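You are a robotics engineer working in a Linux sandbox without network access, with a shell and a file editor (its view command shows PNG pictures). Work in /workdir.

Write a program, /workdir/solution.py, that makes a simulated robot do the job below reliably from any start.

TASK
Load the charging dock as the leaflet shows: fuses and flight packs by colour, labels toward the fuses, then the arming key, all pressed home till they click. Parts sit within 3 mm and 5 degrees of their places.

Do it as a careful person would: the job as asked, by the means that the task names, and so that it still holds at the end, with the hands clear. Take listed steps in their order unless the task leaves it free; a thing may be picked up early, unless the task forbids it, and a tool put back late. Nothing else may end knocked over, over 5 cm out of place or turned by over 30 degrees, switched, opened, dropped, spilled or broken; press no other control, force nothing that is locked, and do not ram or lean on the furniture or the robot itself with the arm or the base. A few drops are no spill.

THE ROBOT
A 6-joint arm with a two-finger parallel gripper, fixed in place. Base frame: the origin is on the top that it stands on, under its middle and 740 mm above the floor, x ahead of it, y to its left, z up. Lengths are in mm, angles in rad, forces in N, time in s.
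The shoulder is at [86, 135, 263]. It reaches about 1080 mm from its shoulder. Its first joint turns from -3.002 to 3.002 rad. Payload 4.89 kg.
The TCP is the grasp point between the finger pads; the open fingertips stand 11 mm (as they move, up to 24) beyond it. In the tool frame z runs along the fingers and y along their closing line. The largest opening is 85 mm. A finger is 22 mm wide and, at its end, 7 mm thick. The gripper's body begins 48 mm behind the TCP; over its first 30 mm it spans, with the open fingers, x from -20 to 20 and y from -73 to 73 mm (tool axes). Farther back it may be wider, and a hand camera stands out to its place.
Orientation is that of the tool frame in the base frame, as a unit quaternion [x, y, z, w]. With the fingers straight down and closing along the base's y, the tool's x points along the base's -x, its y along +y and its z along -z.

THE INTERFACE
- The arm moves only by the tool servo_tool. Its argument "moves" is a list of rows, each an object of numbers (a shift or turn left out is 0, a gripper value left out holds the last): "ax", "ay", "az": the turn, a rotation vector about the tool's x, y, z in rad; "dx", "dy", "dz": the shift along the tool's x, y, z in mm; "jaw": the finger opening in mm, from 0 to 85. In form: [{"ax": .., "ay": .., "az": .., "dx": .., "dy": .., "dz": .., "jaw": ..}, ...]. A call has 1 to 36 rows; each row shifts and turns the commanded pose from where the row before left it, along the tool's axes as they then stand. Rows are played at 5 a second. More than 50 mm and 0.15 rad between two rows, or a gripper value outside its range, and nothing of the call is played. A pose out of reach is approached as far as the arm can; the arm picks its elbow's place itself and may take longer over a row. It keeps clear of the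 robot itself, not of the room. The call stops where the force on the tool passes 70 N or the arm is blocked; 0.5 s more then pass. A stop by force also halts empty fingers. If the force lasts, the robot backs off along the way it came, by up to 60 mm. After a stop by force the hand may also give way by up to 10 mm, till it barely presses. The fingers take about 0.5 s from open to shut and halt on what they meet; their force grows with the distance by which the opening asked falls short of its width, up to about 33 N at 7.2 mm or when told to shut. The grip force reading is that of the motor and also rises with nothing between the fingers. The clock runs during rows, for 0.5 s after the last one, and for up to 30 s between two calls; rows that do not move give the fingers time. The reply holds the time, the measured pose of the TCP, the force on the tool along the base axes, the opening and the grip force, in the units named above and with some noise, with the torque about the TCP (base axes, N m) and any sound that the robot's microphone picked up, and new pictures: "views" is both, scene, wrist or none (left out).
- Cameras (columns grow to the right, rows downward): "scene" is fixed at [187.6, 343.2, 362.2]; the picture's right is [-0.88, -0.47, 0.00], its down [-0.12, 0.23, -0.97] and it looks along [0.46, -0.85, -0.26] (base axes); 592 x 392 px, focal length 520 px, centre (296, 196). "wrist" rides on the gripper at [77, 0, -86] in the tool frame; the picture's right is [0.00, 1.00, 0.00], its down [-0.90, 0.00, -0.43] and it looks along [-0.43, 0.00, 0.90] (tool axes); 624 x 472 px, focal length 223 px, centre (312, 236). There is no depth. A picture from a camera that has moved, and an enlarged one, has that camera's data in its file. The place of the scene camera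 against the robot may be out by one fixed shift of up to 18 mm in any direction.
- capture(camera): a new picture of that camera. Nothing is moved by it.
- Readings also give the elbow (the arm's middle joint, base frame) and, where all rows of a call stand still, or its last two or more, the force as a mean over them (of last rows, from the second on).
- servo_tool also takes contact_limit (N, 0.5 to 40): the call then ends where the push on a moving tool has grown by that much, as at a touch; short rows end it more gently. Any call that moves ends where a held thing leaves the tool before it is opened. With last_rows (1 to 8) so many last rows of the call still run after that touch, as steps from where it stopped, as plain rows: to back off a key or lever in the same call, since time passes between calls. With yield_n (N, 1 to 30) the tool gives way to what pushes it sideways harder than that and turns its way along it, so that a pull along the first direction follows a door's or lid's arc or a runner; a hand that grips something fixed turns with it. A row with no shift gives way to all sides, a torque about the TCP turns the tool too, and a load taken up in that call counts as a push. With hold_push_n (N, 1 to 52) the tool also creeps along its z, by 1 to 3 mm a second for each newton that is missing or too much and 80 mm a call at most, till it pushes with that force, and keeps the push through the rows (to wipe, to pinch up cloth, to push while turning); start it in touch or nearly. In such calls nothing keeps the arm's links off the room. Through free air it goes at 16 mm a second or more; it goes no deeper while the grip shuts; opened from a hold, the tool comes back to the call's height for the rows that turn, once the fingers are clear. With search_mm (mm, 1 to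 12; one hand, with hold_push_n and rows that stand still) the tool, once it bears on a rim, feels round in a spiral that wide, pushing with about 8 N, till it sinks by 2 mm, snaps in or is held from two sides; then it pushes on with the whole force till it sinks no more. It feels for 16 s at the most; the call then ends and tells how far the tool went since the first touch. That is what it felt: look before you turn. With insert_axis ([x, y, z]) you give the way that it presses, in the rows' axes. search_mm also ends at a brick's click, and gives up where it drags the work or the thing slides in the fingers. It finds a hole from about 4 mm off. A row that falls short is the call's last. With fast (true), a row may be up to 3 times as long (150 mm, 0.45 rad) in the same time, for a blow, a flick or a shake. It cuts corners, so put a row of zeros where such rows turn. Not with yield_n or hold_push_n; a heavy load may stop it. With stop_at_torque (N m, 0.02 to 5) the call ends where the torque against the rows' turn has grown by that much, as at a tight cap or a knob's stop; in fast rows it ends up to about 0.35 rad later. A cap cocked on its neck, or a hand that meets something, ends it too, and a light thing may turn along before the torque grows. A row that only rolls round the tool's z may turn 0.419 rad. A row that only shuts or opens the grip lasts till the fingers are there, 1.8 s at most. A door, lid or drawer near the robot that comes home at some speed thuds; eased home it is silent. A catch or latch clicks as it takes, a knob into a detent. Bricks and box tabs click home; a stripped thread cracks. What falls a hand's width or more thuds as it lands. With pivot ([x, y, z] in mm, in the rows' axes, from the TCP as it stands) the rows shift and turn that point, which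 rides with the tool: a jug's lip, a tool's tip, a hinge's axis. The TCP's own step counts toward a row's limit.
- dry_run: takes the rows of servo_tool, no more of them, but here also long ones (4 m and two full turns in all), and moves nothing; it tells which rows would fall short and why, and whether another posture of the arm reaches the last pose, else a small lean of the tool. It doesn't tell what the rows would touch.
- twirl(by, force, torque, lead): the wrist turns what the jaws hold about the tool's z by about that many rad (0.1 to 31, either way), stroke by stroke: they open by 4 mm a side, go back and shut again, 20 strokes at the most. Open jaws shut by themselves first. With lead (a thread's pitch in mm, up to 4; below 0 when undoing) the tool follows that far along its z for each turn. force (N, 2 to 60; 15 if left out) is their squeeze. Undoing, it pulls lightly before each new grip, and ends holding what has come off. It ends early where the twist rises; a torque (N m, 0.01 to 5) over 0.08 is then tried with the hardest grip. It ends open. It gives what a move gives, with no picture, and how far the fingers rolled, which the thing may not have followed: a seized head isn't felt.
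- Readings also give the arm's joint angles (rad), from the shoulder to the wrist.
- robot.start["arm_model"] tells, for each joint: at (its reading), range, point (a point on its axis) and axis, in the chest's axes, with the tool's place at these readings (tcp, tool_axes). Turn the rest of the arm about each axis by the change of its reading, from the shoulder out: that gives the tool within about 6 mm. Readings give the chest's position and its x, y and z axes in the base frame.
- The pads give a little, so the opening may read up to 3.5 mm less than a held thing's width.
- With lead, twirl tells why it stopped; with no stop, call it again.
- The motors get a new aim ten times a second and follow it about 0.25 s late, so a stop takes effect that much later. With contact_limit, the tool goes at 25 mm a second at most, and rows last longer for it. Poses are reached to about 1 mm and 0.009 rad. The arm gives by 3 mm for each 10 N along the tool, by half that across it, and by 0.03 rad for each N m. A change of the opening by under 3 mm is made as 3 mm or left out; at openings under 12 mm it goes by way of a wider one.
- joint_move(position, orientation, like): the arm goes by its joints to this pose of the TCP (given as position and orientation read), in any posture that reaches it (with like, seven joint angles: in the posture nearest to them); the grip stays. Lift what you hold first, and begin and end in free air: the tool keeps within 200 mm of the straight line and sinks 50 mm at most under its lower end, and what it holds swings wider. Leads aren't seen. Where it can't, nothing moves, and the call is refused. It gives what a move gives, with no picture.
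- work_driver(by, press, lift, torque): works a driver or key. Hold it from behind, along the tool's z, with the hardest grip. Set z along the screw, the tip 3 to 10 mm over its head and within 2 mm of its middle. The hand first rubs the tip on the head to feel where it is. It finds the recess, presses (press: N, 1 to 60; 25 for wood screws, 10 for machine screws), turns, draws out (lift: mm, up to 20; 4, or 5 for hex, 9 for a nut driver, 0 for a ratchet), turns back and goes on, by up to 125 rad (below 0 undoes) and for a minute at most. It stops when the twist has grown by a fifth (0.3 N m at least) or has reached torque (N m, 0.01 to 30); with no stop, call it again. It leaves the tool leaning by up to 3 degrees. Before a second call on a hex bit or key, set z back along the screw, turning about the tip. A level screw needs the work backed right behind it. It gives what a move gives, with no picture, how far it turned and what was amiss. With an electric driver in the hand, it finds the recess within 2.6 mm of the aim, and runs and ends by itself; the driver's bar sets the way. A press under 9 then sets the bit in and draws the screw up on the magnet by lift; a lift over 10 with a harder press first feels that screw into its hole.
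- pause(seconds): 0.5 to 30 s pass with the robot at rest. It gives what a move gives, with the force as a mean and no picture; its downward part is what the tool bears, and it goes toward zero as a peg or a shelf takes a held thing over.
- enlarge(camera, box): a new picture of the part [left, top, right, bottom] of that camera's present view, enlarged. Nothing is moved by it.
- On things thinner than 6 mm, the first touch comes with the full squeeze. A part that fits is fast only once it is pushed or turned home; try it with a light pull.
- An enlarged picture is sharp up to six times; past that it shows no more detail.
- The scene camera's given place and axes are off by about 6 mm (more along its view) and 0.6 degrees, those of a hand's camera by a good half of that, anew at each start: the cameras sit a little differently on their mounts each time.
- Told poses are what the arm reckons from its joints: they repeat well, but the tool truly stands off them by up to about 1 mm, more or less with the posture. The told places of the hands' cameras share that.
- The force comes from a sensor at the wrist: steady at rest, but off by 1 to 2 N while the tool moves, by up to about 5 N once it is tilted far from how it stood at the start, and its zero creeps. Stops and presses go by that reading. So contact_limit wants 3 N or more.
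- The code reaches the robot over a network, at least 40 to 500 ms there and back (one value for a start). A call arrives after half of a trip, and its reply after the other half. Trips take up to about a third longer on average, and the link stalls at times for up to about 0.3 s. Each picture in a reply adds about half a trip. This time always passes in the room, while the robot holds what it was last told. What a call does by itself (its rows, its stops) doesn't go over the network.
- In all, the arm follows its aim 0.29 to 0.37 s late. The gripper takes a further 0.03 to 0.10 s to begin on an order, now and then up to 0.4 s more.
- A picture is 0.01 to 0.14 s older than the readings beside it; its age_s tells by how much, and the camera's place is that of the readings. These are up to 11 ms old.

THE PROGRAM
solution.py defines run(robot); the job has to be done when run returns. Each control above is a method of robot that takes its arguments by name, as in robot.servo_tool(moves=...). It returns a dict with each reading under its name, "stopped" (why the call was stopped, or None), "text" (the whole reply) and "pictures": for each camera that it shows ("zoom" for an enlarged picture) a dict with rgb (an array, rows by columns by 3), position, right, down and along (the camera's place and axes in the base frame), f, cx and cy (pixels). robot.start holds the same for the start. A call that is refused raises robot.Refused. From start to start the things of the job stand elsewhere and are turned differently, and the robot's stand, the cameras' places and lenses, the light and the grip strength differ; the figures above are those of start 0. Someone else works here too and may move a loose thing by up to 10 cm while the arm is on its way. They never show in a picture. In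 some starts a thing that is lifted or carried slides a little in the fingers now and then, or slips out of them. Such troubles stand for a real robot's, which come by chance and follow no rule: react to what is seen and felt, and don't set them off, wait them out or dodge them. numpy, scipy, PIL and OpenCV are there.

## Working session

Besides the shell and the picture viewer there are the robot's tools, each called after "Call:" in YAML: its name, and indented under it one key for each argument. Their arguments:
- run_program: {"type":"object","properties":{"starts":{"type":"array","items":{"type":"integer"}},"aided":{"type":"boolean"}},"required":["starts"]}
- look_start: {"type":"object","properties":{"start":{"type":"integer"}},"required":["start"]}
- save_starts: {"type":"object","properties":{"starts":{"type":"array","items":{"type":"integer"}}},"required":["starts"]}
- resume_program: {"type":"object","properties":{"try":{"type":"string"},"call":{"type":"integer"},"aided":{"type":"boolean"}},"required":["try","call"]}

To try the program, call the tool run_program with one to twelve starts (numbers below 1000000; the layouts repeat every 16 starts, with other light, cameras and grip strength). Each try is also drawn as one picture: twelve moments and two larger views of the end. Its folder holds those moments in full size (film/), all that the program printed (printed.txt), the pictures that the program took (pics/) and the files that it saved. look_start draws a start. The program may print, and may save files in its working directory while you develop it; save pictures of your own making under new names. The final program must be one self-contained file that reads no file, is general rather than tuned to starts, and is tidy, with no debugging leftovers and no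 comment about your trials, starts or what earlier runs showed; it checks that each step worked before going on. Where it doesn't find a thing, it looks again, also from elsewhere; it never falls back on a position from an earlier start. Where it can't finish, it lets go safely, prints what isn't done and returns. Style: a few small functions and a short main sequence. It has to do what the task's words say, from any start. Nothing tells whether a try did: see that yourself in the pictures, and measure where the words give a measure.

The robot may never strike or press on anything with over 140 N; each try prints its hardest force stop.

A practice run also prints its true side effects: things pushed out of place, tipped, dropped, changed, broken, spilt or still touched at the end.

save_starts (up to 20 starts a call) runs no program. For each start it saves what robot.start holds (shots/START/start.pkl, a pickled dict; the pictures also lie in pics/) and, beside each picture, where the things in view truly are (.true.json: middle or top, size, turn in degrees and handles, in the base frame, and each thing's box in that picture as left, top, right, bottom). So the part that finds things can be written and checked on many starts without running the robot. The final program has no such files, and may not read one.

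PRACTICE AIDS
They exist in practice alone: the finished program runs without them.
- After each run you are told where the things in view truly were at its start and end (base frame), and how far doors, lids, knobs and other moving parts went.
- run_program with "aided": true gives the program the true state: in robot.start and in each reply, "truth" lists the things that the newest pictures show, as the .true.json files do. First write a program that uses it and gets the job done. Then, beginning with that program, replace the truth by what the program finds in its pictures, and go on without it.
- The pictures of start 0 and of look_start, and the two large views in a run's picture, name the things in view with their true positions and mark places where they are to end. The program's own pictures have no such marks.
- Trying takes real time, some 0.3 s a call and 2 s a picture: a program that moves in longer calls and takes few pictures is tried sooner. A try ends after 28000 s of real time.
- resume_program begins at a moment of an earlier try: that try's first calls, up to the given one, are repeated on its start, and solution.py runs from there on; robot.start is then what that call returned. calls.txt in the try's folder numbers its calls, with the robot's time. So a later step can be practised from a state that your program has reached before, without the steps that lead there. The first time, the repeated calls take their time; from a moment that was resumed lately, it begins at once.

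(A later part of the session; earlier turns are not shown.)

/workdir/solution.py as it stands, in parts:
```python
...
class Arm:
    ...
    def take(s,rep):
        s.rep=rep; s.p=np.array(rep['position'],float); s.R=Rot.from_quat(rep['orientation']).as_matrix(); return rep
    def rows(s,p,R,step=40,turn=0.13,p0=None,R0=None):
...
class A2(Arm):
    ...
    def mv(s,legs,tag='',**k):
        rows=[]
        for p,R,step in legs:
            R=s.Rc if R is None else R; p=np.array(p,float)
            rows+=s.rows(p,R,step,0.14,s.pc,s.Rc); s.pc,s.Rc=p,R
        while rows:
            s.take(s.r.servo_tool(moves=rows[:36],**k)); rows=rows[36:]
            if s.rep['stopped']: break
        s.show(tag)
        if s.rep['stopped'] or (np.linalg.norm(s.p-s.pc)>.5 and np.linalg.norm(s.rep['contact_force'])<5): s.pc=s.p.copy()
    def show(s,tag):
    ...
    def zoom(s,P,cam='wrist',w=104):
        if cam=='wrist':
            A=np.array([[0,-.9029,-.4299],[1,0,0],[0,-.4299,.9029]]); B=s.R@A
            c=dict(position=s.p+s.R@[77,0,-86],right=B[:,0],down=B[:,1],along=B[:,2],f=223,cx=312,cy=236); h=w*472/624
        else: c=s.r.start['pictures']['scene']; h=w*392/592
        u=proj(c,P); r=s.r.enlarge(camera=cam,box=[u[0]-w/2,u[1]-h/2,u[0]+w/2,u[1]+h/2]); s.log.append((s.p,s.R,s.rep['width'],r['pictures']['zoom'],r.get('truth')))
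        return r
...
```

Call:
resume_program:
  try: "runs/008_start2"
  call: 26
  aided: true

```text
start 2: the program ran to its end; ended at 63 s after 26 calls; force stops 0; side effects: none; picture: runs/010_start2/film.png
truly, at the start (base frame, mm): charging dock middle [682.0, -218.0, 22.0], turned -172.0 degrees; blue fuse middle [595.0, -106.0, 3.0], turned -98.0 degrees; blue flight pack middle [936.0, -230.0, 29.0], turned -168.0 degrees; red fuse middle [624.0, -8.0, 11.0], turned -81.0 degrees; red flight pack middle [734.0, -103.0, 29.0], turned 41.0 degrees; yellow fuse middle [542.0, 56.0, 10.0], turned 167.0 degrees; yellow flight pack middle [893.0, 7.0, 29.0], turned 157.0 degrees; red fuse middle [543.0, -99.0, 3.0], turned 154.0 degrees; red flight pack middle [812.0, 30.0, 29.0], turned -136.0 degrees; blue fuse middle [672.0, 81.0, 3.0], turned -16.0 degrees; blue flight pack middle [704.0, 35.0, 29.0], turned 6.0 degrees; yellow fuse middle [691.0, -105.0, 3.0], turned 98.0 degrees; yellow flight pack middle [739.0, -18.0, 29.0], turned 126.0 degrees; arming key middle [518.0, -158.0, 21.0], turned -18.0 degrees; folded teal t-shirt middle [383.0, -85.0, 31.0], turned -179.0 degrees; folded teal t-shirt middle [376.0, -89.0, 10.0], turned 179.0 degrees
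truly, at the end (base frame, mm): charging dock middle [682.0, -218.0, 22.0], turned -172.0 degrees; blue fuse middle [782.0, -171.0, 46.0], turned 8.0 degrees; blue flight pack middle [936.0, -230.0, 29.0], turned -168.0 degrees; red fuse middle [624.0, -8.0, 11.0], turned -81.0 degrees; red flight pack middle [734.0, -103.0, 29.0], turned 41.0 degrees; yellow fuse middle [542.0, 56.0, 10.0], turned 167.0 degrees; yellow flight pack middle [893.0, 7.0, 29.0], turned 157.0 degrees; red fuse middle [543.0, -99.0, 3.0], turned 154.0 degrees; red flight pack middle [812.0, 30.0, 29.0], turned -136.0 degrees; blue fuse middle [672.0, 81.0, 3.0], turned -16.0 degrees; blue flight pack middle [704.0, 35.0, 29.0], turned 6.0 degrees; yellow fuse middle [691.0, -105.0, 3.0], turned 98.0 degrees; yellow flight pack middle [739.0, -18.0, 29.0], turned 126.0 degrees; dock leaflet middle [712.0, -428.0, 133.0], turned -175.0 degrees; folded teal t-shirt middle [383.0, -85.0, 31.0], turned -179.0 degrees; folded teal t-shirt middle [376.0, -89.0, 10.0], turned 179.0 degrees
  up p [ 779.3 -148.8   78.2] err [ 0.2  0.9 -0.2] [0. 0. 0.] F [-0.8, 0.8, 0.2] w 18.8 27.6  41.1 {}
  up p [ 778.6 -150.1   73.5] err [-0.5 -0.4  0.1] [0. 0. 0.] F [-0.6, 0.8, 0.5] w 18.8 27.9  42.8 {}
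[ 0.67 -0.95  9.13]
[ 0.69 -0.85  8.63] [ 0.5 -0.8  1.6] [] None
[ 0.64 -0.44  8.23] [ 0.6 -1.2  2.5] [] None
[ 0.73 -0.55  7.23] [ 0.6 -1.   4. ] [] None
[ 0.61 -0.63  6.83] [ 0.5 -1.1  4.6] [] None
[ 0.61 -0.63  6.83] [ 0.9 -1.2  5.2] [] None
[ 0.5  -0.72  6.53] [ 1.6 -1.8  7.1] [] None
[ 0.39 -0.81  6.23] [ 2.3 -1.5  8.8] [] None
[ 0.16 -0.98  5.13] [ 1.8 -1.9  9.7] [] None
[ 0.06 -0.96  5.03] [ 3.  -2.  11.3] [] None
[ 0.05 -1.06  4.63] [ 3.8 -2.4 12.8] [] None
[ 0.05 -1.06  4.73] [ 3.9 -2.4 13.6] [] None
[-0.05 -1.05  4.33] [ 4.2 -2.6 14.8] [] None
[ 0.15 -1.07  1.23] [ 1.9 -3.3 10.2] ['heard'] None
[-0.05 -1.05  1.13] [ 3.8 -2.5 11.1] [] None
[ 0.15 -1.07  1.13] [ 1.6 -3.  12.5] [] None
[-0.06 -1.15  1.03] [ 5.3 -3.  14.7] [] None
[ 0.04 -1.16  0.93] [ 3.4 -3.4 16.4] [] None
[-0.05 -1.75  0.13] [ 3.6 -4.  17.5] [] None
 p [ 778.9 -151.3  105.8] err [-0.5 -0.4 -8.6] [ 0. -1.  6.] F [-1.2, 1.6, -0.1] w 28.0 0.1  62.9 {}
[{'name': 'blue fuse', 'centre': [782.0, -171.0, 46.0], 'size': [19.0, 5.0, 19.0], 'yaw': 8.0, 'tilt': 1, 'foot_top_z': [37.0, 56.0]}, {'name': 'blue fuse', 'centre': [672.0, 81.0, 3.0], 'size': [19.0, 5.0, 19.0], 'yaw': -16.0, 'tilt': 90, 'foot_top_z': [0.0, 5.0]}]
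```

```bash
cd /workdir; mkdir -p src; cat > src/a_geometry.py <<'EOF'
"""Load the charging dock: six fuses, six flight packs, then the arming key.

Poses are 4x4 matrices in the base frame (mm). A part's own frame lies in the middle of its
coloured body and is parallel to the dock's frame once the part is home. The dock's frame lies
in the middle of its top: x runs from channel 1 to the key, y from the fuses to the packs.
"""
from dataclasses import dataclass
from itertools import product

import cv2
import numpy as np
from scipy import ndimage
from scipy.optimize import least_squares
from scipy.spatial.transform import Rotation

X, Y, UP = np.eye(3)

# The arm and the hand.
SHOULDER = np.array([60.0, 0.0, 263.0])
UPPER_ARM, FOREARM, SIDE_STEP, WRIST_STEP, TOOL_LENGTH = 425.0, 392.0, 134.0, 100.0, 242.0
ROLL_LIMIT = 2.95
PAD_HALF_WIDTH = 11.0
CAMERA_PLACE = np.array([77.0, 0.0, -86.0])
CAMERA_AXES = np.array([[0, -0.9029, -0.4299], [1, 0, 0], [0, -0.4299, 0.9029]])

# The dock and the fuse board.
DOCK_HALF, DOCK_HEIGHT = np.array([130.0, 62.0]), 36.0
CHANNEL_X = -105.4 + 36.0 * np.arange(6)
KEY_X, SOCKET_Y, BAY_Y = 111.6, -32.0, 26.0
PATCHES = np.array([[x, -7.0, 13.6, 14.1] for x in CHANNEL_X] + [[KEY_X, -3.0, 10.05, 8.05]])
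SOCKET_HALF, SOCKET_HEIGHT = np.array([11.5, 4.75]), 8.0
BOARD_HALF, BOARD_HEIGHT = np.array([80.0, 50.0]), 8.0
HOLDERS = list(product((-55.0, 0.0, 55.0), (-30.0, 30.0)))


class Trouble(Exception):
    """A step did not work out."""


# ---------------------------------------------------------------- geometry

def unit(v):
    return v / np.linalg.norm(v, axis=-1, keepdims=True)


def turn(axis, angle):
    return Rotation.from_rotvec(np.asarray(axis) * np.asarray(angle)[..., None]).as_matrix()


def pose(axes=np.eye(3), place=(0, 0, 0)):
    axes, place = np.asarray(axes), np.asarray(place)
    result = np.zeros(np.broadcast_shapes(axes.shape[:-2], place.shape[:-1]) + (4, 4))
    result[..., :3, :3], result[..., :3, 3], result[..., 3, 3] = axes, place, 1
    return result


def carry(frame, points):
    """Points of a frame (or of a stack of frames) in the outer frame."""
    return np.asarray(points) @ np.swapaxes(frame[..., :3, :3], -1, -2) + frame[..., None, :3, 3]


def raised(frame, height):
    return pose(frame[..., :3, :3], frame[..., :3, 3] + np.asarray(height)[..., None] * UP)


def angle_between(a, b):
    trace = (a[..., :3, :3] * b[..., :3, :3]).sum((-1, -2))
    return np.arccos(np.clip((trace - 1) / 2, -1, 1))


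def corners(low, high):
    return np.array(list(product(*zip(low, high))), float)


def lattice(low, high, step):
    ticks = [np.linspace(a, b, int(np.ceil(abs(b - a) / step)) + 1) for a, b in zip(low, high)]
    return np.stack(np.meshgrid(*ticks, indexing="ij"), -1).reshape(-1, len(ticks))


def outward(point):
    """The level direction from the robot to a point."""
    return unit((point - SHOULDER) * [1, 1, 0])


# ---------------------------------------------------------------- the robot's shape

def fingertip(width):
    """How far the fingertips stand beyond the TCP at this opening."""
    return np.sqrt(57.15 ** 2 - (width / 2 - 5.3) ** 2) - 32.7


def hand_points(width):
    """Points on the hand's outline in the tool frame; the upper ones keep a margin."""
    finger = [lattice((-11, 0, 0), (11, 7, 0), 3.5), lattice((-11, 0, -6.5), (11, 13.3, -6.5), 5.5)]
    finger += [lattice((x, 0, -3), (x, 7, -3), 7) for x in (-11, 11)]
    for back, half, out in ((11, 11, 13.3), (17, 11, 13.3), (24, 16, 15), (33, 18, 33), (45, 21, 39),
                            (60, 23, 52), (78, 24, 66)):
        finger.append(lattice((-half, 0, -back), (half, min(out, 78 - width / 2), -back), 12))
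    finger = np.vstack(finger) + [0, width / 2, fingertip(width)]
    ring = 46 * turn(UP, np.arange(12) * np.pi / 6)[:, :, 0]
    return np.vstack([finger, finger * [1, -1, 1], *(ring - UP * z for z in range(75, 310, 33)),
                      lattice((-56, -24, -130), (-56, 24, -76), 14),
                      lattice((60, -21, -86), (60, 21, -86), 14), lattice((73, -21, -78), (73, 21, -78), 14),
                      lattice((86, -21, -72), (86, 21, -72), 14), lattice((96, -21, -85), (96, 21, -85), 14),
                      lattice((107, -21, -98), (107, 21, -98), 14)])


def wrist_axes(place, along):
    """The wrist's middle, the normal of the arm's plane and the fifth joint's axis."""
    wrist = place - TOOL_LENGTH * along
    offset = wrist - SHOULDER
    radius = np.maximum(np.hypot(offset[..., 0], offset[..., 1]), SIDE_STEP)
    heading = np.arctan2(offset[..., 1], offset[..., 0]) - np.arcsin(SIDE_STEP / radius)
    normal = np.stack([-np.sin(heading), np.cos(heading), 0 * heading], -1)
    return wrist, normal, unit(np.cross(along, normal))


def roll_of(tools):
    """The last joint's angle at these tool poses."""
    fifth = wrist_axes(tools[..., :3, 3], tools[..., :3, 2])[2]
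    return np.arctan2((fifth * tools[..., :3, 1]).sum(-1), -(fifth * tools[..., :3, 0]).sum(-1))


def tool_pose(place, along, roll):
    """The tool pose with its fingers along a direction and the last joint at an angle."""
    x_axis = (turn(along, roll) @ -wrist_axes(place, along)[2][..., None])[..., 0]
    return pose(np.stack([x_axis, np.cross(along, x_axis), along], -1), place)


def arm_shape(tools):
    """Whether the tool poses are in reach, and points under the wrist and the forearm."""
    wrist, normal, fifth = wrist_axes(tools[..., :3, 3], tools[..., :3, 2])
    second = wrist - WRIST_STEP * fifth
    first = second - SIDE_STEP * normal
    span = np.linalg.norm(first - SHOULDER, axis=-1)
    in_reach = (span < 0.992 * (UPPER_ARM + FOREARM)) & (span > 300) & (abs(roll_of(tools)) < ROLL_LIMIT)
    back = unit(SHOULDER - first)
    joints = np.stack([second, (first + second) / 2, first, first - 25 * normal, first + 110 * back], -2)
    underside = np.array([[0, 0, -60], [52, 0, -40], [-52, 0, -40], [0, 52, -40], [0, -52, -40]])
    return in_reach, (joints[..., None, :] + underside).reshape(span.shape + (-1, 3))


class Relief:
    """A map of how high things stand, with one cell to a square millimetre."""
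    SIZE = 1400

    def __init__(self, origin, heights):
        self.origin, self.heights = origin, heights

    def copy(self):
        return Relief(self.origin, self.heights.copy())

    def at(self, points):
        cells = np.clip(np.rint(points[..., :2] - self.origin), 0, self.SIZE - 1).astype(np.intp)
        return self.heights[cells[..., 1], cells[..., 0]]

    def add(self, points, margin=0):
        """Enter the convex body around these points."""
        flat = points[:, :2] - self.origin
        low = np.clip(flat.min(0) - margin - 2, 0, self.SIZE - 1).astype(int)
        high = np.clip(flat.max(0) + margin + 3, 1, self.SIZE).astype(int)
        window = self.heights[low[1]:high[1], low[0]:high[0]]
        inside = np.zeros(window.shape, np.uint8)
        cv2.fillConvexPoly(inside, cv2.convexHull(np.int32((flat - low) * 16)), 1, shift=4)
        inside = cv2.dilate(inside, cv2.getStructuringElement(cv2.MORPH_ELLIPSE, (2 * margin + 1,) * 2))
        window[inside > 0] = np.maximum(window[inside > 0], points[:, 2].max())

    def depth(self, points):
        return (self.at(points) - points[..., 2]).max(-1)

    def lift_needed(self, tools, width):
        """How far each tool pose has to rise to be clear; infinite where it is out of reach."""
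        in_reach, links = arm_shape(tools)
        lift = np.maximum(self.depth(carry(tools, hand_points(width))), self.depth(links))
        return np.where(in_reach, lift, np.inf)
EOF
cat > src/b_arm.py <<'EOF'


# ---------------------------------------------------------------- pictures

class View:
    """A picture with its camera's pose, corrected by the error found for the camera's mount."""

    def __init__(self, picture, mount=np.zeros(6)):
        left, _, right = np.linalg.svd(np.column_stack([picture[k] for k in ("right", "down", "along")]))
        self.told = pose(left @ right, picture["position"])
        self.rgb, self.f = picture["rgb"], picture["f"]
        self.centre = np.array([picture["cx"], picture["cy"]]) - 0.5
        self.correct(mount)

    def correct(self, mount):
        self.frame = self.told @ nudge(mount)
        self.place = self.frame[:3, 3]

    def project(self, points):
        local = (points - self.place) @ self.frame[:3, :3]
        return self.centre + self.f * local[..., :2] / np.maximum(local[..., 2:], 1.0)

    def on_level(self, pixels, height):
        """Where the rays through these pixels meet a level plane."""
        flat = (pixels - self.centre) / self.f
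        rays = np.concatenate([flat, np.ones_like(flat[..., :1])], -1) @ self.frame[:3, :3].T
        return self.place + rays * (height - self.place[2]) / np.minimum(rays[..., 2:], -1e-3)

    def sample(self, image, points):
        """A one-channel image's values at these points; NaN outside of the picture."""
        pixels = self.project(points)
        return ndimage.map_coordinates(image, [pixels[..., 1], pixels[..., 0]], float, order=1, cval=np.nan)


def nudge(change):
    """A small shift (mm) and turn (hundredths of a rad) as a pose."""
    return pose(cv2.Rodrigues(np.asarray(change[3:6], float) / 100)[0], change[:3])


# ---------------------------------------------------------------- motion

class Arm:
    """Sends moves, and keeps track of the commanded pose, the measured pose and what was heard."""

    def __init__(self, robot):
        self.robot, self.mount, self.clicks = robot, np.zeros(6), 0
        self.note(robot.start)
        self.aim = self.tool.copy()

    def note(self, reply):
        self.tool = pose(Rotation.from_quat(reply["orientation"]).as_matrix(), reply["position"])
        self.width, self.force = reply["width"], np.array(reply["contact_force"])
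        self.clicks += "click" in str(reply.get("heard", ""))
        self.stopped = reply["stopped"]

    def rows_to(self, goal, step):
        """Rows for a straight move of the commanded pose, at most a step long each."""
        shift = goal[:3, 3] - self.aim[:3, 3]
        spin = Rotation.from_matrix(self.aim[:3, :3].T @ goal[:3, :3]).as_rotvec()
        count = int(max(np.linalg.norm(shift) / step, np.linalg.norm(spin) / 0.147)) + 1
        rows = []
        for _ in range(count):
            values = np.concatenate([shift @ self.aim[:3, :3], spin]) / count
            self.aim = self.aim @ pose(turn(values[3:], 1.0), values[:3])
            rows.append((dict(zip(("dx", "dy", "dz", "ax", "ay", "az"), values.tolist())), self.aim))
        return rows

    def follow(self, legs, jaw=None, **options):
        """Go through (pose, step) legs. True if nothing stopped the move."""
        rows = [row for goal, step in legs for row in self.rows_to(goal, step)]
        if jaw is not None:
            rows[0][0]["jaw"] = float(jaw)
        for first in range(0, len(rows), 36):
            self.note(self.robot.servo_tool(moves=[row for row, _ in rows[first:first + 36]], **options))
            if self.stopped:
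                self.aim = min((aim for _, aim in rows), key=self.gap_to)
                break
        if angle_between(self.aim, self.tool) > 0.03:
            self.aim = self.tool.copy()
        if self.stopped or np.linalg.norm(self.aim[:3, 3] - self.tool[:3, 3]) > 0.6:
            self.aim = pose(self.aim[:3, :3], self.tool[:3, 3])
        return not self.stopped

    def gap_to(self, goal):
        return np.linalg.norm(goal[:3, 3] - self.tool[:3, 3]) + 200 * angle_between(goal, self.tool)

    def grip(self, width):
        self.note(self.robot.servo_tool(moves=[{"jaw": float(np.clip(width, 0, 85))}]))

    def picture(self, target=None, span=None):
        """The hand camera's whole view, or a window about a span wide around a point."""
        if target is None:
            return View(self.robot.capture(camera="wrist")["pictures"]["wrist"], self.mount)
        lens = self.robot.start["pictures"]["wrist"]
        size = np.array(lens["rgb"].shape[1::-1], float)
        local = carry(np.linalg.inv(self.tool @ pose(CAMERA_AXES, CAMERA_PLACE) @ nudge(self.mount)), target)[0]
        half = size / 2 * np.clip(lens["f"] * span / local[2] / size[1], 1 / 6, 0.9)
        middle = np.clip([lens["cx"], lens["cy"]] + lens["f"] * local[:2] / local[2], half, size - half)
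        reply = self.robot.enlarge(camera="wrist", box=[*(middle - half).tolist(), *(middle + half).tolist()])
        return View(reply["pictures"]["zoom"], self.mount)


def sweep(start, goal):
    """Tool poses from one pose to another, turning the last joint the way that its range allows."""
    rolls = roll_of(start), roll_of(goal)
    tilt = np.arccos(np.clip(start[:3, 2] @ goal[:3, 2], -1, 1))
    count = 1
    for count in range(int(max(tilt, abs(rolls[1] - rolls[0]) - 0.6) / 0.147) + 1, 90):
        share = np.linspace(0, 1, count + 1)
        blend = start + share[:, None, None] * (goal - start)
        path = tool_pose(blend[:, :3, 3], unit(blend[:, :3, 2]), np.interp(share, (0, 1), rolls))
        if angle_between(path[1:], path[:-1]).max() < 0.14 and np.linalg.norm(path[1, :3, 3] - path[0, :3, 3]) < 42:
            break
    return path


def travel(arm, goal, relief, floor, jaw=None, load=0.0):
    """Go up, across above everything (and above a floor height), and straight down to the goal."""
    for _ in range(3):
        path = sweep(arm.aim, goal)
        points = carry(path, hand_points(min(arm.width, 85 if jaw is None else jaw)))
        lift = np.maximum(relief.depth(points), relief.depth(arm_shape(path)[1]))
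        lift = np.maximum(lift, floor - points[..., 2].min(-1))
        level = (path[:, 2, 3] + lift).max() + load + 15
        path[:, 2, 3] = np.maximum(path[:, 2, 3], level)
        legs = [(path[0], 22)] * int(path[0, 2, 3] > arm.aim[2, 3] + 1) + [(step, 49) for step in path[1:]]
        legs += [(goal, 22)] * int(path[-1, 2, 3] > goal[2, 3] + 1)
        arm.follow(legs, jaw)
        if arm.gap_to(goal) < 6:
            return
    raise Trouble(f"the arm did not get to its place ({arm.stopped})")


TILTS = [-UP] + [turn(UP, heading) @ turn(Y, -tilt) @ -UP
                 for tilt in (0.25, 0.5, 0.75) for heading in np.arange(12) * np.pi / 6]


def viewpoint(arm, relief, target, camera_place):
    """The handiest tool pose that sees the target, clear of the fingers, from about this place."""
    along = np.repeat(TILTS, 21, axis=0)
    axes = tool_pose(camera_place + 86 * along, along, np.tile(np.linspace(-2.5, 2.5, 21), len(TILTS)))[:, :3, :3]
    axes = np.concatenate([[arm.aim[:3, :3]], axes])
    for back in range(0, 200, 20):
        place = camera_place + back * (0.5 * UP - outward(target))
        tools = pose(axes, place - axes @ CAMERA_PLACE)
        ray = (target - place) @ (axes @ CAMERA_AXES)
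        seen = (abs(ray[:, 0]) < 0.75 * ray[:, 2]) & (abs(ray[:, 1] + 0.3 * ray[:, 2]) < 0.3 * ray[:, 2])
        tools = tools[seen]
        tools = tools[relief.lift_needed(tools, 85) < -25]
        if len(tools):
            cost = abs(roll_of(tools) - roll_of(arm.aim)) + angle_between(tools, arm.aim) + 2 * tools[:, 2, 2]
            return tools[cost.argmin()]
    raise Trouble("no place to look from")
EOF
cat > dev/collect.py <<'EOF'

import pickle
def truth_world(T):
    d=[t for t in T if t['name']=='charging dock'][0]
    table=d['foot_top_z'][0]
    dock=pose(turn(UP,np.radians(d['yaw'])),[*d['centre'][:2],table+36])
    parts=[t for t in T if t['name'].split()[-1] in('fuse','pack','key')]
    mid=np.mean([t['centre'] for t in parts],0)
    front=dock[:3,1]*np.sign((mid-dock[:3,3])@dock[:3,1])
    origin=dock[:2,3]+front[:2]*150-700
    gx,gy=np.meshgrid(np.arange(1400)+origin[0]-dock[0,3],np.arange(1400)+origin[1]-dock[1,3])
    h=np.maximum(table+60,table+2*(-(gx*front[0]+gy*front[1])-65)).astype(np.float32)
    return dock,table,parts,front,Relief(origin,h)
def run(robot):
    arm=Arm(robot); log=[]
    T=robot.start['truth']; dock,table,parts,front,relief=truth_world(T)
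    def snap(tag,*a):
        v=arm.picture(*a); log.append((tag,arm.tool,arm.width)); return v
    def go(g): travel(arm,g,relief,table+60)
    c=dock[:3,3]; mid=c+front*130; out=outward(mid)
    p=SHOULDER*[1,1,0]+out*min(np.linalg.norm((mid-SHOULDER)[:2])-60,800)+330*UP
    arm.follow([(raised(arm.aim,max(0,330-arm.aim[2,3])),40)])
    travel(arm,tool_pose(p,-UP,0.),relief,300); snap('over')
    # calibration
    for tilt,roll in ((.15,-1.2),(.6,-.6),(.15,0),(.7,1.),(.3,1.9)):
        best=None
        for lean in (front,unit(front-outward(c)),-outward(c)):
            for extra in (0,.15,.3,.45):
              for d in (80,110,140,170):
                al=-UP*np.cos(tilt+extra)-lean*np.sin(tilt+extra)
                g=tool_pose(c-al*d,al,roll); g=g@pose(place=[-45,0,0])
                if best is None and relief.lift_needed(g,85)<-15: best=g
        if best is not None: go(best); snap('cal')
    ax=dock[:3,0]
    for a,b in ((-170,110),(-170,270),(0,270),(0,110),(170,110),(170,270),(300,150)):
        s=np.sign((np.mean([t['centre'] for t in parts],0)-c)@ax)
        cam=c+ax*s*a+front*b+UP*230; tgt=cam*[1,1,0]+UP*table+outward(cam)*20
        try: go(viewpoint(arm,relief,tgt,cam)); snap('survey')
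        except Trouble as e: print(e)
    sel=[t for t in parts if 'fuse' in t['name']]+[t for t in parts if 'pack' in t['name']][:3]+[t for t in parts if 'key' in t['name']]
    while sel:
        t=min(sel,key=lambda t:np.linalg.norm(t['centre']-arm.tool[:3,3])); sel.remove(t)
        P=np.array(t['centre']); o=outward(P); s=np.cross(UP,o)
        for k in (-1,1):
            cam=P*[1,1,0]+UP*(table+200)-o*60+s*k*90
            try: go(viewpoint(arm,relief,P,cam)); snap(('part',T.index(t)),P,70 if 'fuse' in t['name'] else 100)
            except Trouble as e: print(e)
    pickle.dump((T,log),open('log.pkl','wb'))
    print(len(log))
EOF
cat src/a_geometry.py src/b_arm.py dev/collect.py > solution.py
cat > dev/fake.py <<'EOF'
import pickle,json,numpy as np,sys
sys.path.insert(0,'/workdir')
from scipy.spatial.transform import Rotation as Rot
class Fake:
    class Refused(Exception): pass
    def __init__(s,n):
        s.start=pickle.load(open(f'/workdir/shots/{n}/start.pkl','rb')); s.start['truth']=json.load(open(f'/workdir/shots/{n}/pics/000_scene.true.json'))['things']
        s.p=np.array(s.start['position']); s.R=Rot.from_quat(s.start['orientation']); s.t=0; s.n=0; s.w=85; s.path=[]
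    def rep(s): return dict(position=s.p.tolist(),orientation=s.R.as_quat().tolist(),width=s.w,contact_force=[0,0,0],stopped=None,pictures={k:s.start['pictures']['wrist'] for k in('wrist','zoom')})
    def servo_tool(s,moves,**k):
        assert 1<=len(moves)<=36
        for m in moves:
            d=np.array([m.get(k,0) for k in('dx','dy','dz')]); a=np.array([m.get(k,0) for k in('ax','ay','az')])
            assert np.linalg.norm(d)<=50 and np.linalg.norm(a)<=.15
            s.p=s.p+s.R.apply(d); s.R=s.R*Rot.from_rotvec(a); s.w=m.get('jaw',s.w); s.path.append((s.p,s.R.as_matrix()))
        s.t+=.2*len(moves)+.8; return s.rep()
    def capture(s,**k): s.n+=1; return s.rep()
    enlarge=capture
if __name__=='__main__':
    import solution as S,os,time
    os.chdir('/tmp')
    for n in range(16):
        f=Fake(n); t=time.time(); S.run(f)
        P=S.pose(np.array([r for p,r in f.path]),np.array([p for p,r in f.path]))
        print(n,round(f.t),f.n,round(time.time()-t,1),'unreach',(~S.arm_shape(P)[0]).sum(),'zmax',P[:,2,3].max().round(),'roll0',S.roll_of(S.pose(Rot.from_quat(f.start['orientation']).as_matrix(),f.start['position'])).round(3),f.start['joint angles'][6])
EOF
python3 dev/fake.py
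```

```text
33
0 66 33 0.3 unreach 0 zmax 330.0 roll0 -0.193 -0.192
33
1 74 33 0.2 unreach 0 zmax 578.0 roll0 -1.674 -1.674
33
2 66 33 0.2 unreach 0 zmax 330.0 roll0 -0.078 -0.079
33
3 64 33 0.2 unreach 0 zmax 330.0 roll0 -0.968 -0.969
33
4 62 33 0.2 unreach 0 zmax 330.0 roll0 -0.296 -0.297
33
5 67 33 0.2 unreach 0 zmax 355.0 roll0 -0.945 -0.946
33
6 69 33 0.2 unreach 0 zmax 330.0 roll0 -0.993 -0.993
33
7 70 33 0.3 unreach 0 zmax 330.0 roll0 -1.28 -1.279
33
8 65 33 0.2 unreach 0 zmax 330.0 roll0 -0.345 -0.346
33
9 65 33 0.2 unreach 0 zmax 330.0 roll0 -0.705 -0.705
33
10 67 33 0.2 unreach 0 zmax 330.0 roll0 0.354 0.354
33
11 67 33 0.2 unreach 0 zmax 345.0 roll0 -1.196 -1.194
33
12 72 33 0.2 unreach 9 zmax 330.0 roll0 -1.923 -1.923
33
13 66 33 0.2 unreach 0 zmax 330.0 roll0 -1.038 -1.038
33
14 64 33 0.2 unreach 0 zmax 330.0 roll0 0.35 0.349
33
15 76 33 0.2 unreach 0 zmax 390.0 roll0 -1.072 -1.072
```

```bash
cd /workdir && ls && cat src/a_geometry.py
```

```text
dev
pics
runs
shots
solution.py
src
start0
v
"""Load the charging dock: six fuses, six flight packs, then the arming key.

Poses are 4x4 matrices in the base frame (mm). A part's own frame lies in the middle of its
coloured body and is parallel to the dock's frame once the part is home. The dock's frame lies
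in the middle of its top: x runs from channel 1 to the key, y from the fuses to the packs.
"""
from dataclasses import dataclass
from itertools import product

import cv2
import numpy as np
from scipy import ndimage
from scipy.optimize import least_squares
from scipy.spatial.transform import Rotation

X, Y, UP = np.eye(3)

# The arm and the hand.
SHOULDER = np.array([60.0, 0.0, 263.0])
UPPER_ARM, FOREARM, SIDE_STEP, WRIST_STEP, TOOL_LENGTH = 425.0, 392.0, 134.0, 100.0, 242.0
ROLL_LIMIT = 2.95
PAD_HALF_WIDTH = 11.0
CAMERA_PLACE = np.array([77.0, 0.0, -86.0])
CAMERA_AXES = np.array([[0, -0.9029, -0.4299], [1, 0, 0], [0, -0.4299, 0.9029]])

# The dock and the fuse board.
DOCK_HALF, DOCK_HEIGHT = np.array([130.0, 62.0]), 36.0
CHANNEL_X = -105.4 + 36.0 * np.arange(6)
KEY_X, SOCKET_Y, BAY_Y = 111.6, -32.0, 26.0
PATCHES = np.array([[x, -7.0, 13.6, 14.1] for x in CHANNEL_X] + [[KEY_X, -3.0, 10.05, 8.05]])
SOCKET_HALF, SOCKET_HEIGHT = np.array([11.5, 4.75]), 8.0
BOARD_HALF, BOARD_HEIGHT = np.array([80.0, 50.0]), 8.0
HOLDERS = list(product((-55.0, 0.0, 55.0), (-30.0, 30.0)))


class Trouble(Exception):
    """A step did not work out."""


# ---------------------------------------------------------------- geometry

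def unit(v):
    return v / np.linalg.norm(v, axis=-1, keepdims=True)


def turn(axis, angle):
    return Rotation.from_rotvec(np.asarray(axis) * np.asarray(angle)[..., None]).as_matrix()


def pose(axes=np.eye(3), place=(0, 0, 0)):
    axes, place = np.asarray(axes), np.asarray(place)
    result = np.zeros(np.broadcast_shapes(axes.shape[:-2], place.shape[:-1]) + (4, 4))
    result[..., :3, :3], result[..., :3, 3], result[..., 3, 3] = axes, place, 1
    return result


def carry(frame, points):
    """Points of a frame (or of a stack of frames) in the outer frame."""
    return np.asarray(points) @ np.swapaxes(frame[..., :3, :3], -1, -2) + frame[..., None, :3, 3]


def raised(frame, height):
    return pose(frame[..., :3, :3], frame[..., :3, 3] + np.asarray(height)[..., None] * UP)


def angle_between(a, b):
    trace = (a[..., :3, :3] * b[..., :3, :3]).sum((-1, -2))
    return np.arccos(np.clip((trace - 1) / 2, -1, 1))


def corners(low, high):
    return np.array(list(product(*zip(low, high))), float)


def lattice(low, high, step):
    ticks = [np.linspace(a, b, int(np.ceil(abs(b - a) / step)) + 1) for a, b in zip(low, high)]
    return np.stack(np.meshgrid(*ticks, indexing="ij"), -1).reshape(-1, len(ticks))


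def outward(point):
    """The level direction from the robot to a point."""
    return unit((point - SHOULDER) * [1, 1, 0])


# ---------------------------------------------------------------- the robot's shape

def fingertip(width):
    """How far the fingertips stand beyond the TCP at this opening."""
    return np.sqrt(57.15 ** 2 - (width / 2 - 5.3) ** 2) - 32.7


def hand_points(width):
    """Points on the hand's outline in the tool frame; the upper ones keep a margin."""
    finger = [lattice((-11, 0, 0), (11, 7, 0), 3.5), lattice((-11, 0, -6.5), (11, 13.3, -6.5), 5.5)]
    finger += [lattice((x, 0, -3), (x, 7, -3), 7) for x in (-11, 11)]
    for back, half, out in ((11, 11, 13.3), (17, 11, 13.3), (24, 16, 15), (33, 18, 33), (45, 21, 39),
                            (60, 23, 52), (78, 24, 66)):
        finger.append(lattice((-half, 0, -back), (half, min(out, 78 - width / 2), -back), 12))
    finger = np.vstack(finger) + [0, width / 2, fingertip(width)]
    ring = 46 * turn(UP, np.arange(12) * np.pi / 6)[:, :, 0]
    return np.vstack([finger, finger * [1, -1, 1], *(ring - UP * z for z in range(75, 310, 33)),
                      lattice((-56, -24, -130), (-56, 24, -76), 14),
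                      lattice((60, -21, -86), (60, 21, -86), 14), lattice((73, -21, -78), (73, 21, -78), 14),
                      lattice((86, -21, -72), (86, 21, -72), 14), lattice((96, -21, -85), (96, 21, -85), 14),
                      lattice((107, -21, -98), (107, 21, -98), 14)])


def wrist_axes(place, along):
    """The wrist's middle, the normal of the arm's plane and the fifth joint's axis."""
    wrist = place - TOOL_LENGTH * along
    offset = wrist - SHOULDER
    radius = np.maximum(np.hypot(offset[..., 0], offset[..., 1]), SIDE_STEP)
    heading = np.arctan2(offset[..., 1], offset[..., 0]) - np.arcsin(SIDE_STEP / radius)
    normal = np.stack([-np.sin(heading), np.cos(heading), 0 * heading], -1)
    return wrist, normal, unit(np.cross(along, normal))


def roll_of(tools):
    """The last joint's angle at these tool poses."""
    fifth = wrist_axes(tools[..., :3, 3], tools[..., :3, 2])[2]
    return np.arctan2((fifth * tools[..., :3, 1]).sum(-1), -(fifth * tools[..., :3, 0]).sum(-1))


def tool_pose(place, along, roll):
    """The tool pose with its fingers along a direction and the last joint at an angle."""
    x_axis = (turn(along, roll) @ -wrist_axes(place, along)[2][..., None])[..., 0]
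    return pose(np.stack([x_axis, np.cross(along, x_axis), along], -1), place)


def arm_shape(tools):
    """Whether the tool poses are in reach, and points under the wrist and the forearm."""
    wrist, normal, fifth = wrist_axes(tools[..., :3, 3], tools[..., :3, 2])
    second = wrist - WRIST_STEP * fifth
    first = second - SIDE_STEP * normal
    span = np.linalg.norm(first - SHOULDER, axis=-1)
    in_reach = (span < 0.992 * (UPPER_ARM + FOREARM)) & (span > 300) & (abs(roll_of(tools)) < ROLL_LIMIT)
    back = unit(SHOULDER - first)
    joints = np.stack([second, (first + second) / 2, first, first - 25 * normal, first + 110 * back], -2)
    underside = np.array([[0, 0, -60], [52, 0, -40], [-52, 0, -40], [0, 52, -40], [0, -52, -40]])
    return in_reach, (joints[..., None, :] + underside).reshape(span.shape + (-1, 3))


class Relief:
    """A map of how high things stand, with one cell to a square millimetre."""
    SIZE = 1400

    def __init__(self, origin, heights):
        self.origin, self.heights = origin, heights

    def copy(self):
        return Relief(self.origin, self.heights.copy())

    def at(self, points):
        cells = np.clip(np.rint(points[..., :2] - self.origin), 0, self.SIZE - 1).astype(np.intp)
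        return self.heights[cells[..., 1], cells[..., 0]]

    def add(self, points, margin=0):
        """Enter the convex body around these points."""
        flat = points[:, :2] - self.origin
        low = np.clip(flat.min(0) - margin - 2, 0, self.SIZE - 1).astype(int)
        high = np.clip(flat.max(0) + margin + 3, 1, self.SIZE).astype(int)
        window = self.heights[low[1]:high[1], low[0]:high[0]]
        inside = np.zeros(window.shape, np.uint8)
        cv2.fillConvexPoly(inside, cv2.convexHull(np.int32((flat - low) * 16)), 1, shift=4)
        inside = cv2.dilate(inside, cv2.getStructuringElement(cv2.MORPH_ELLIPSE, (2 * margin + 1,) * 2))
        window[inside > 0] = np.maximum(window[inside > 0], points[:, 2].max())

    def depth(self, points):
        return (self.at(points) - points[..., 2]).max(-1)

    def lift_needed(self, tools, width):
        """How far each tool pose has to rise to be clear; infinite where it is out of reach."""
        in_reach, links = arm_shape(tools)
        lift = np.maximum(self.depth(carry(tools, hand_points(width))), self.depth(links))
        return np.where(in_reach, lift, np.inf)
```

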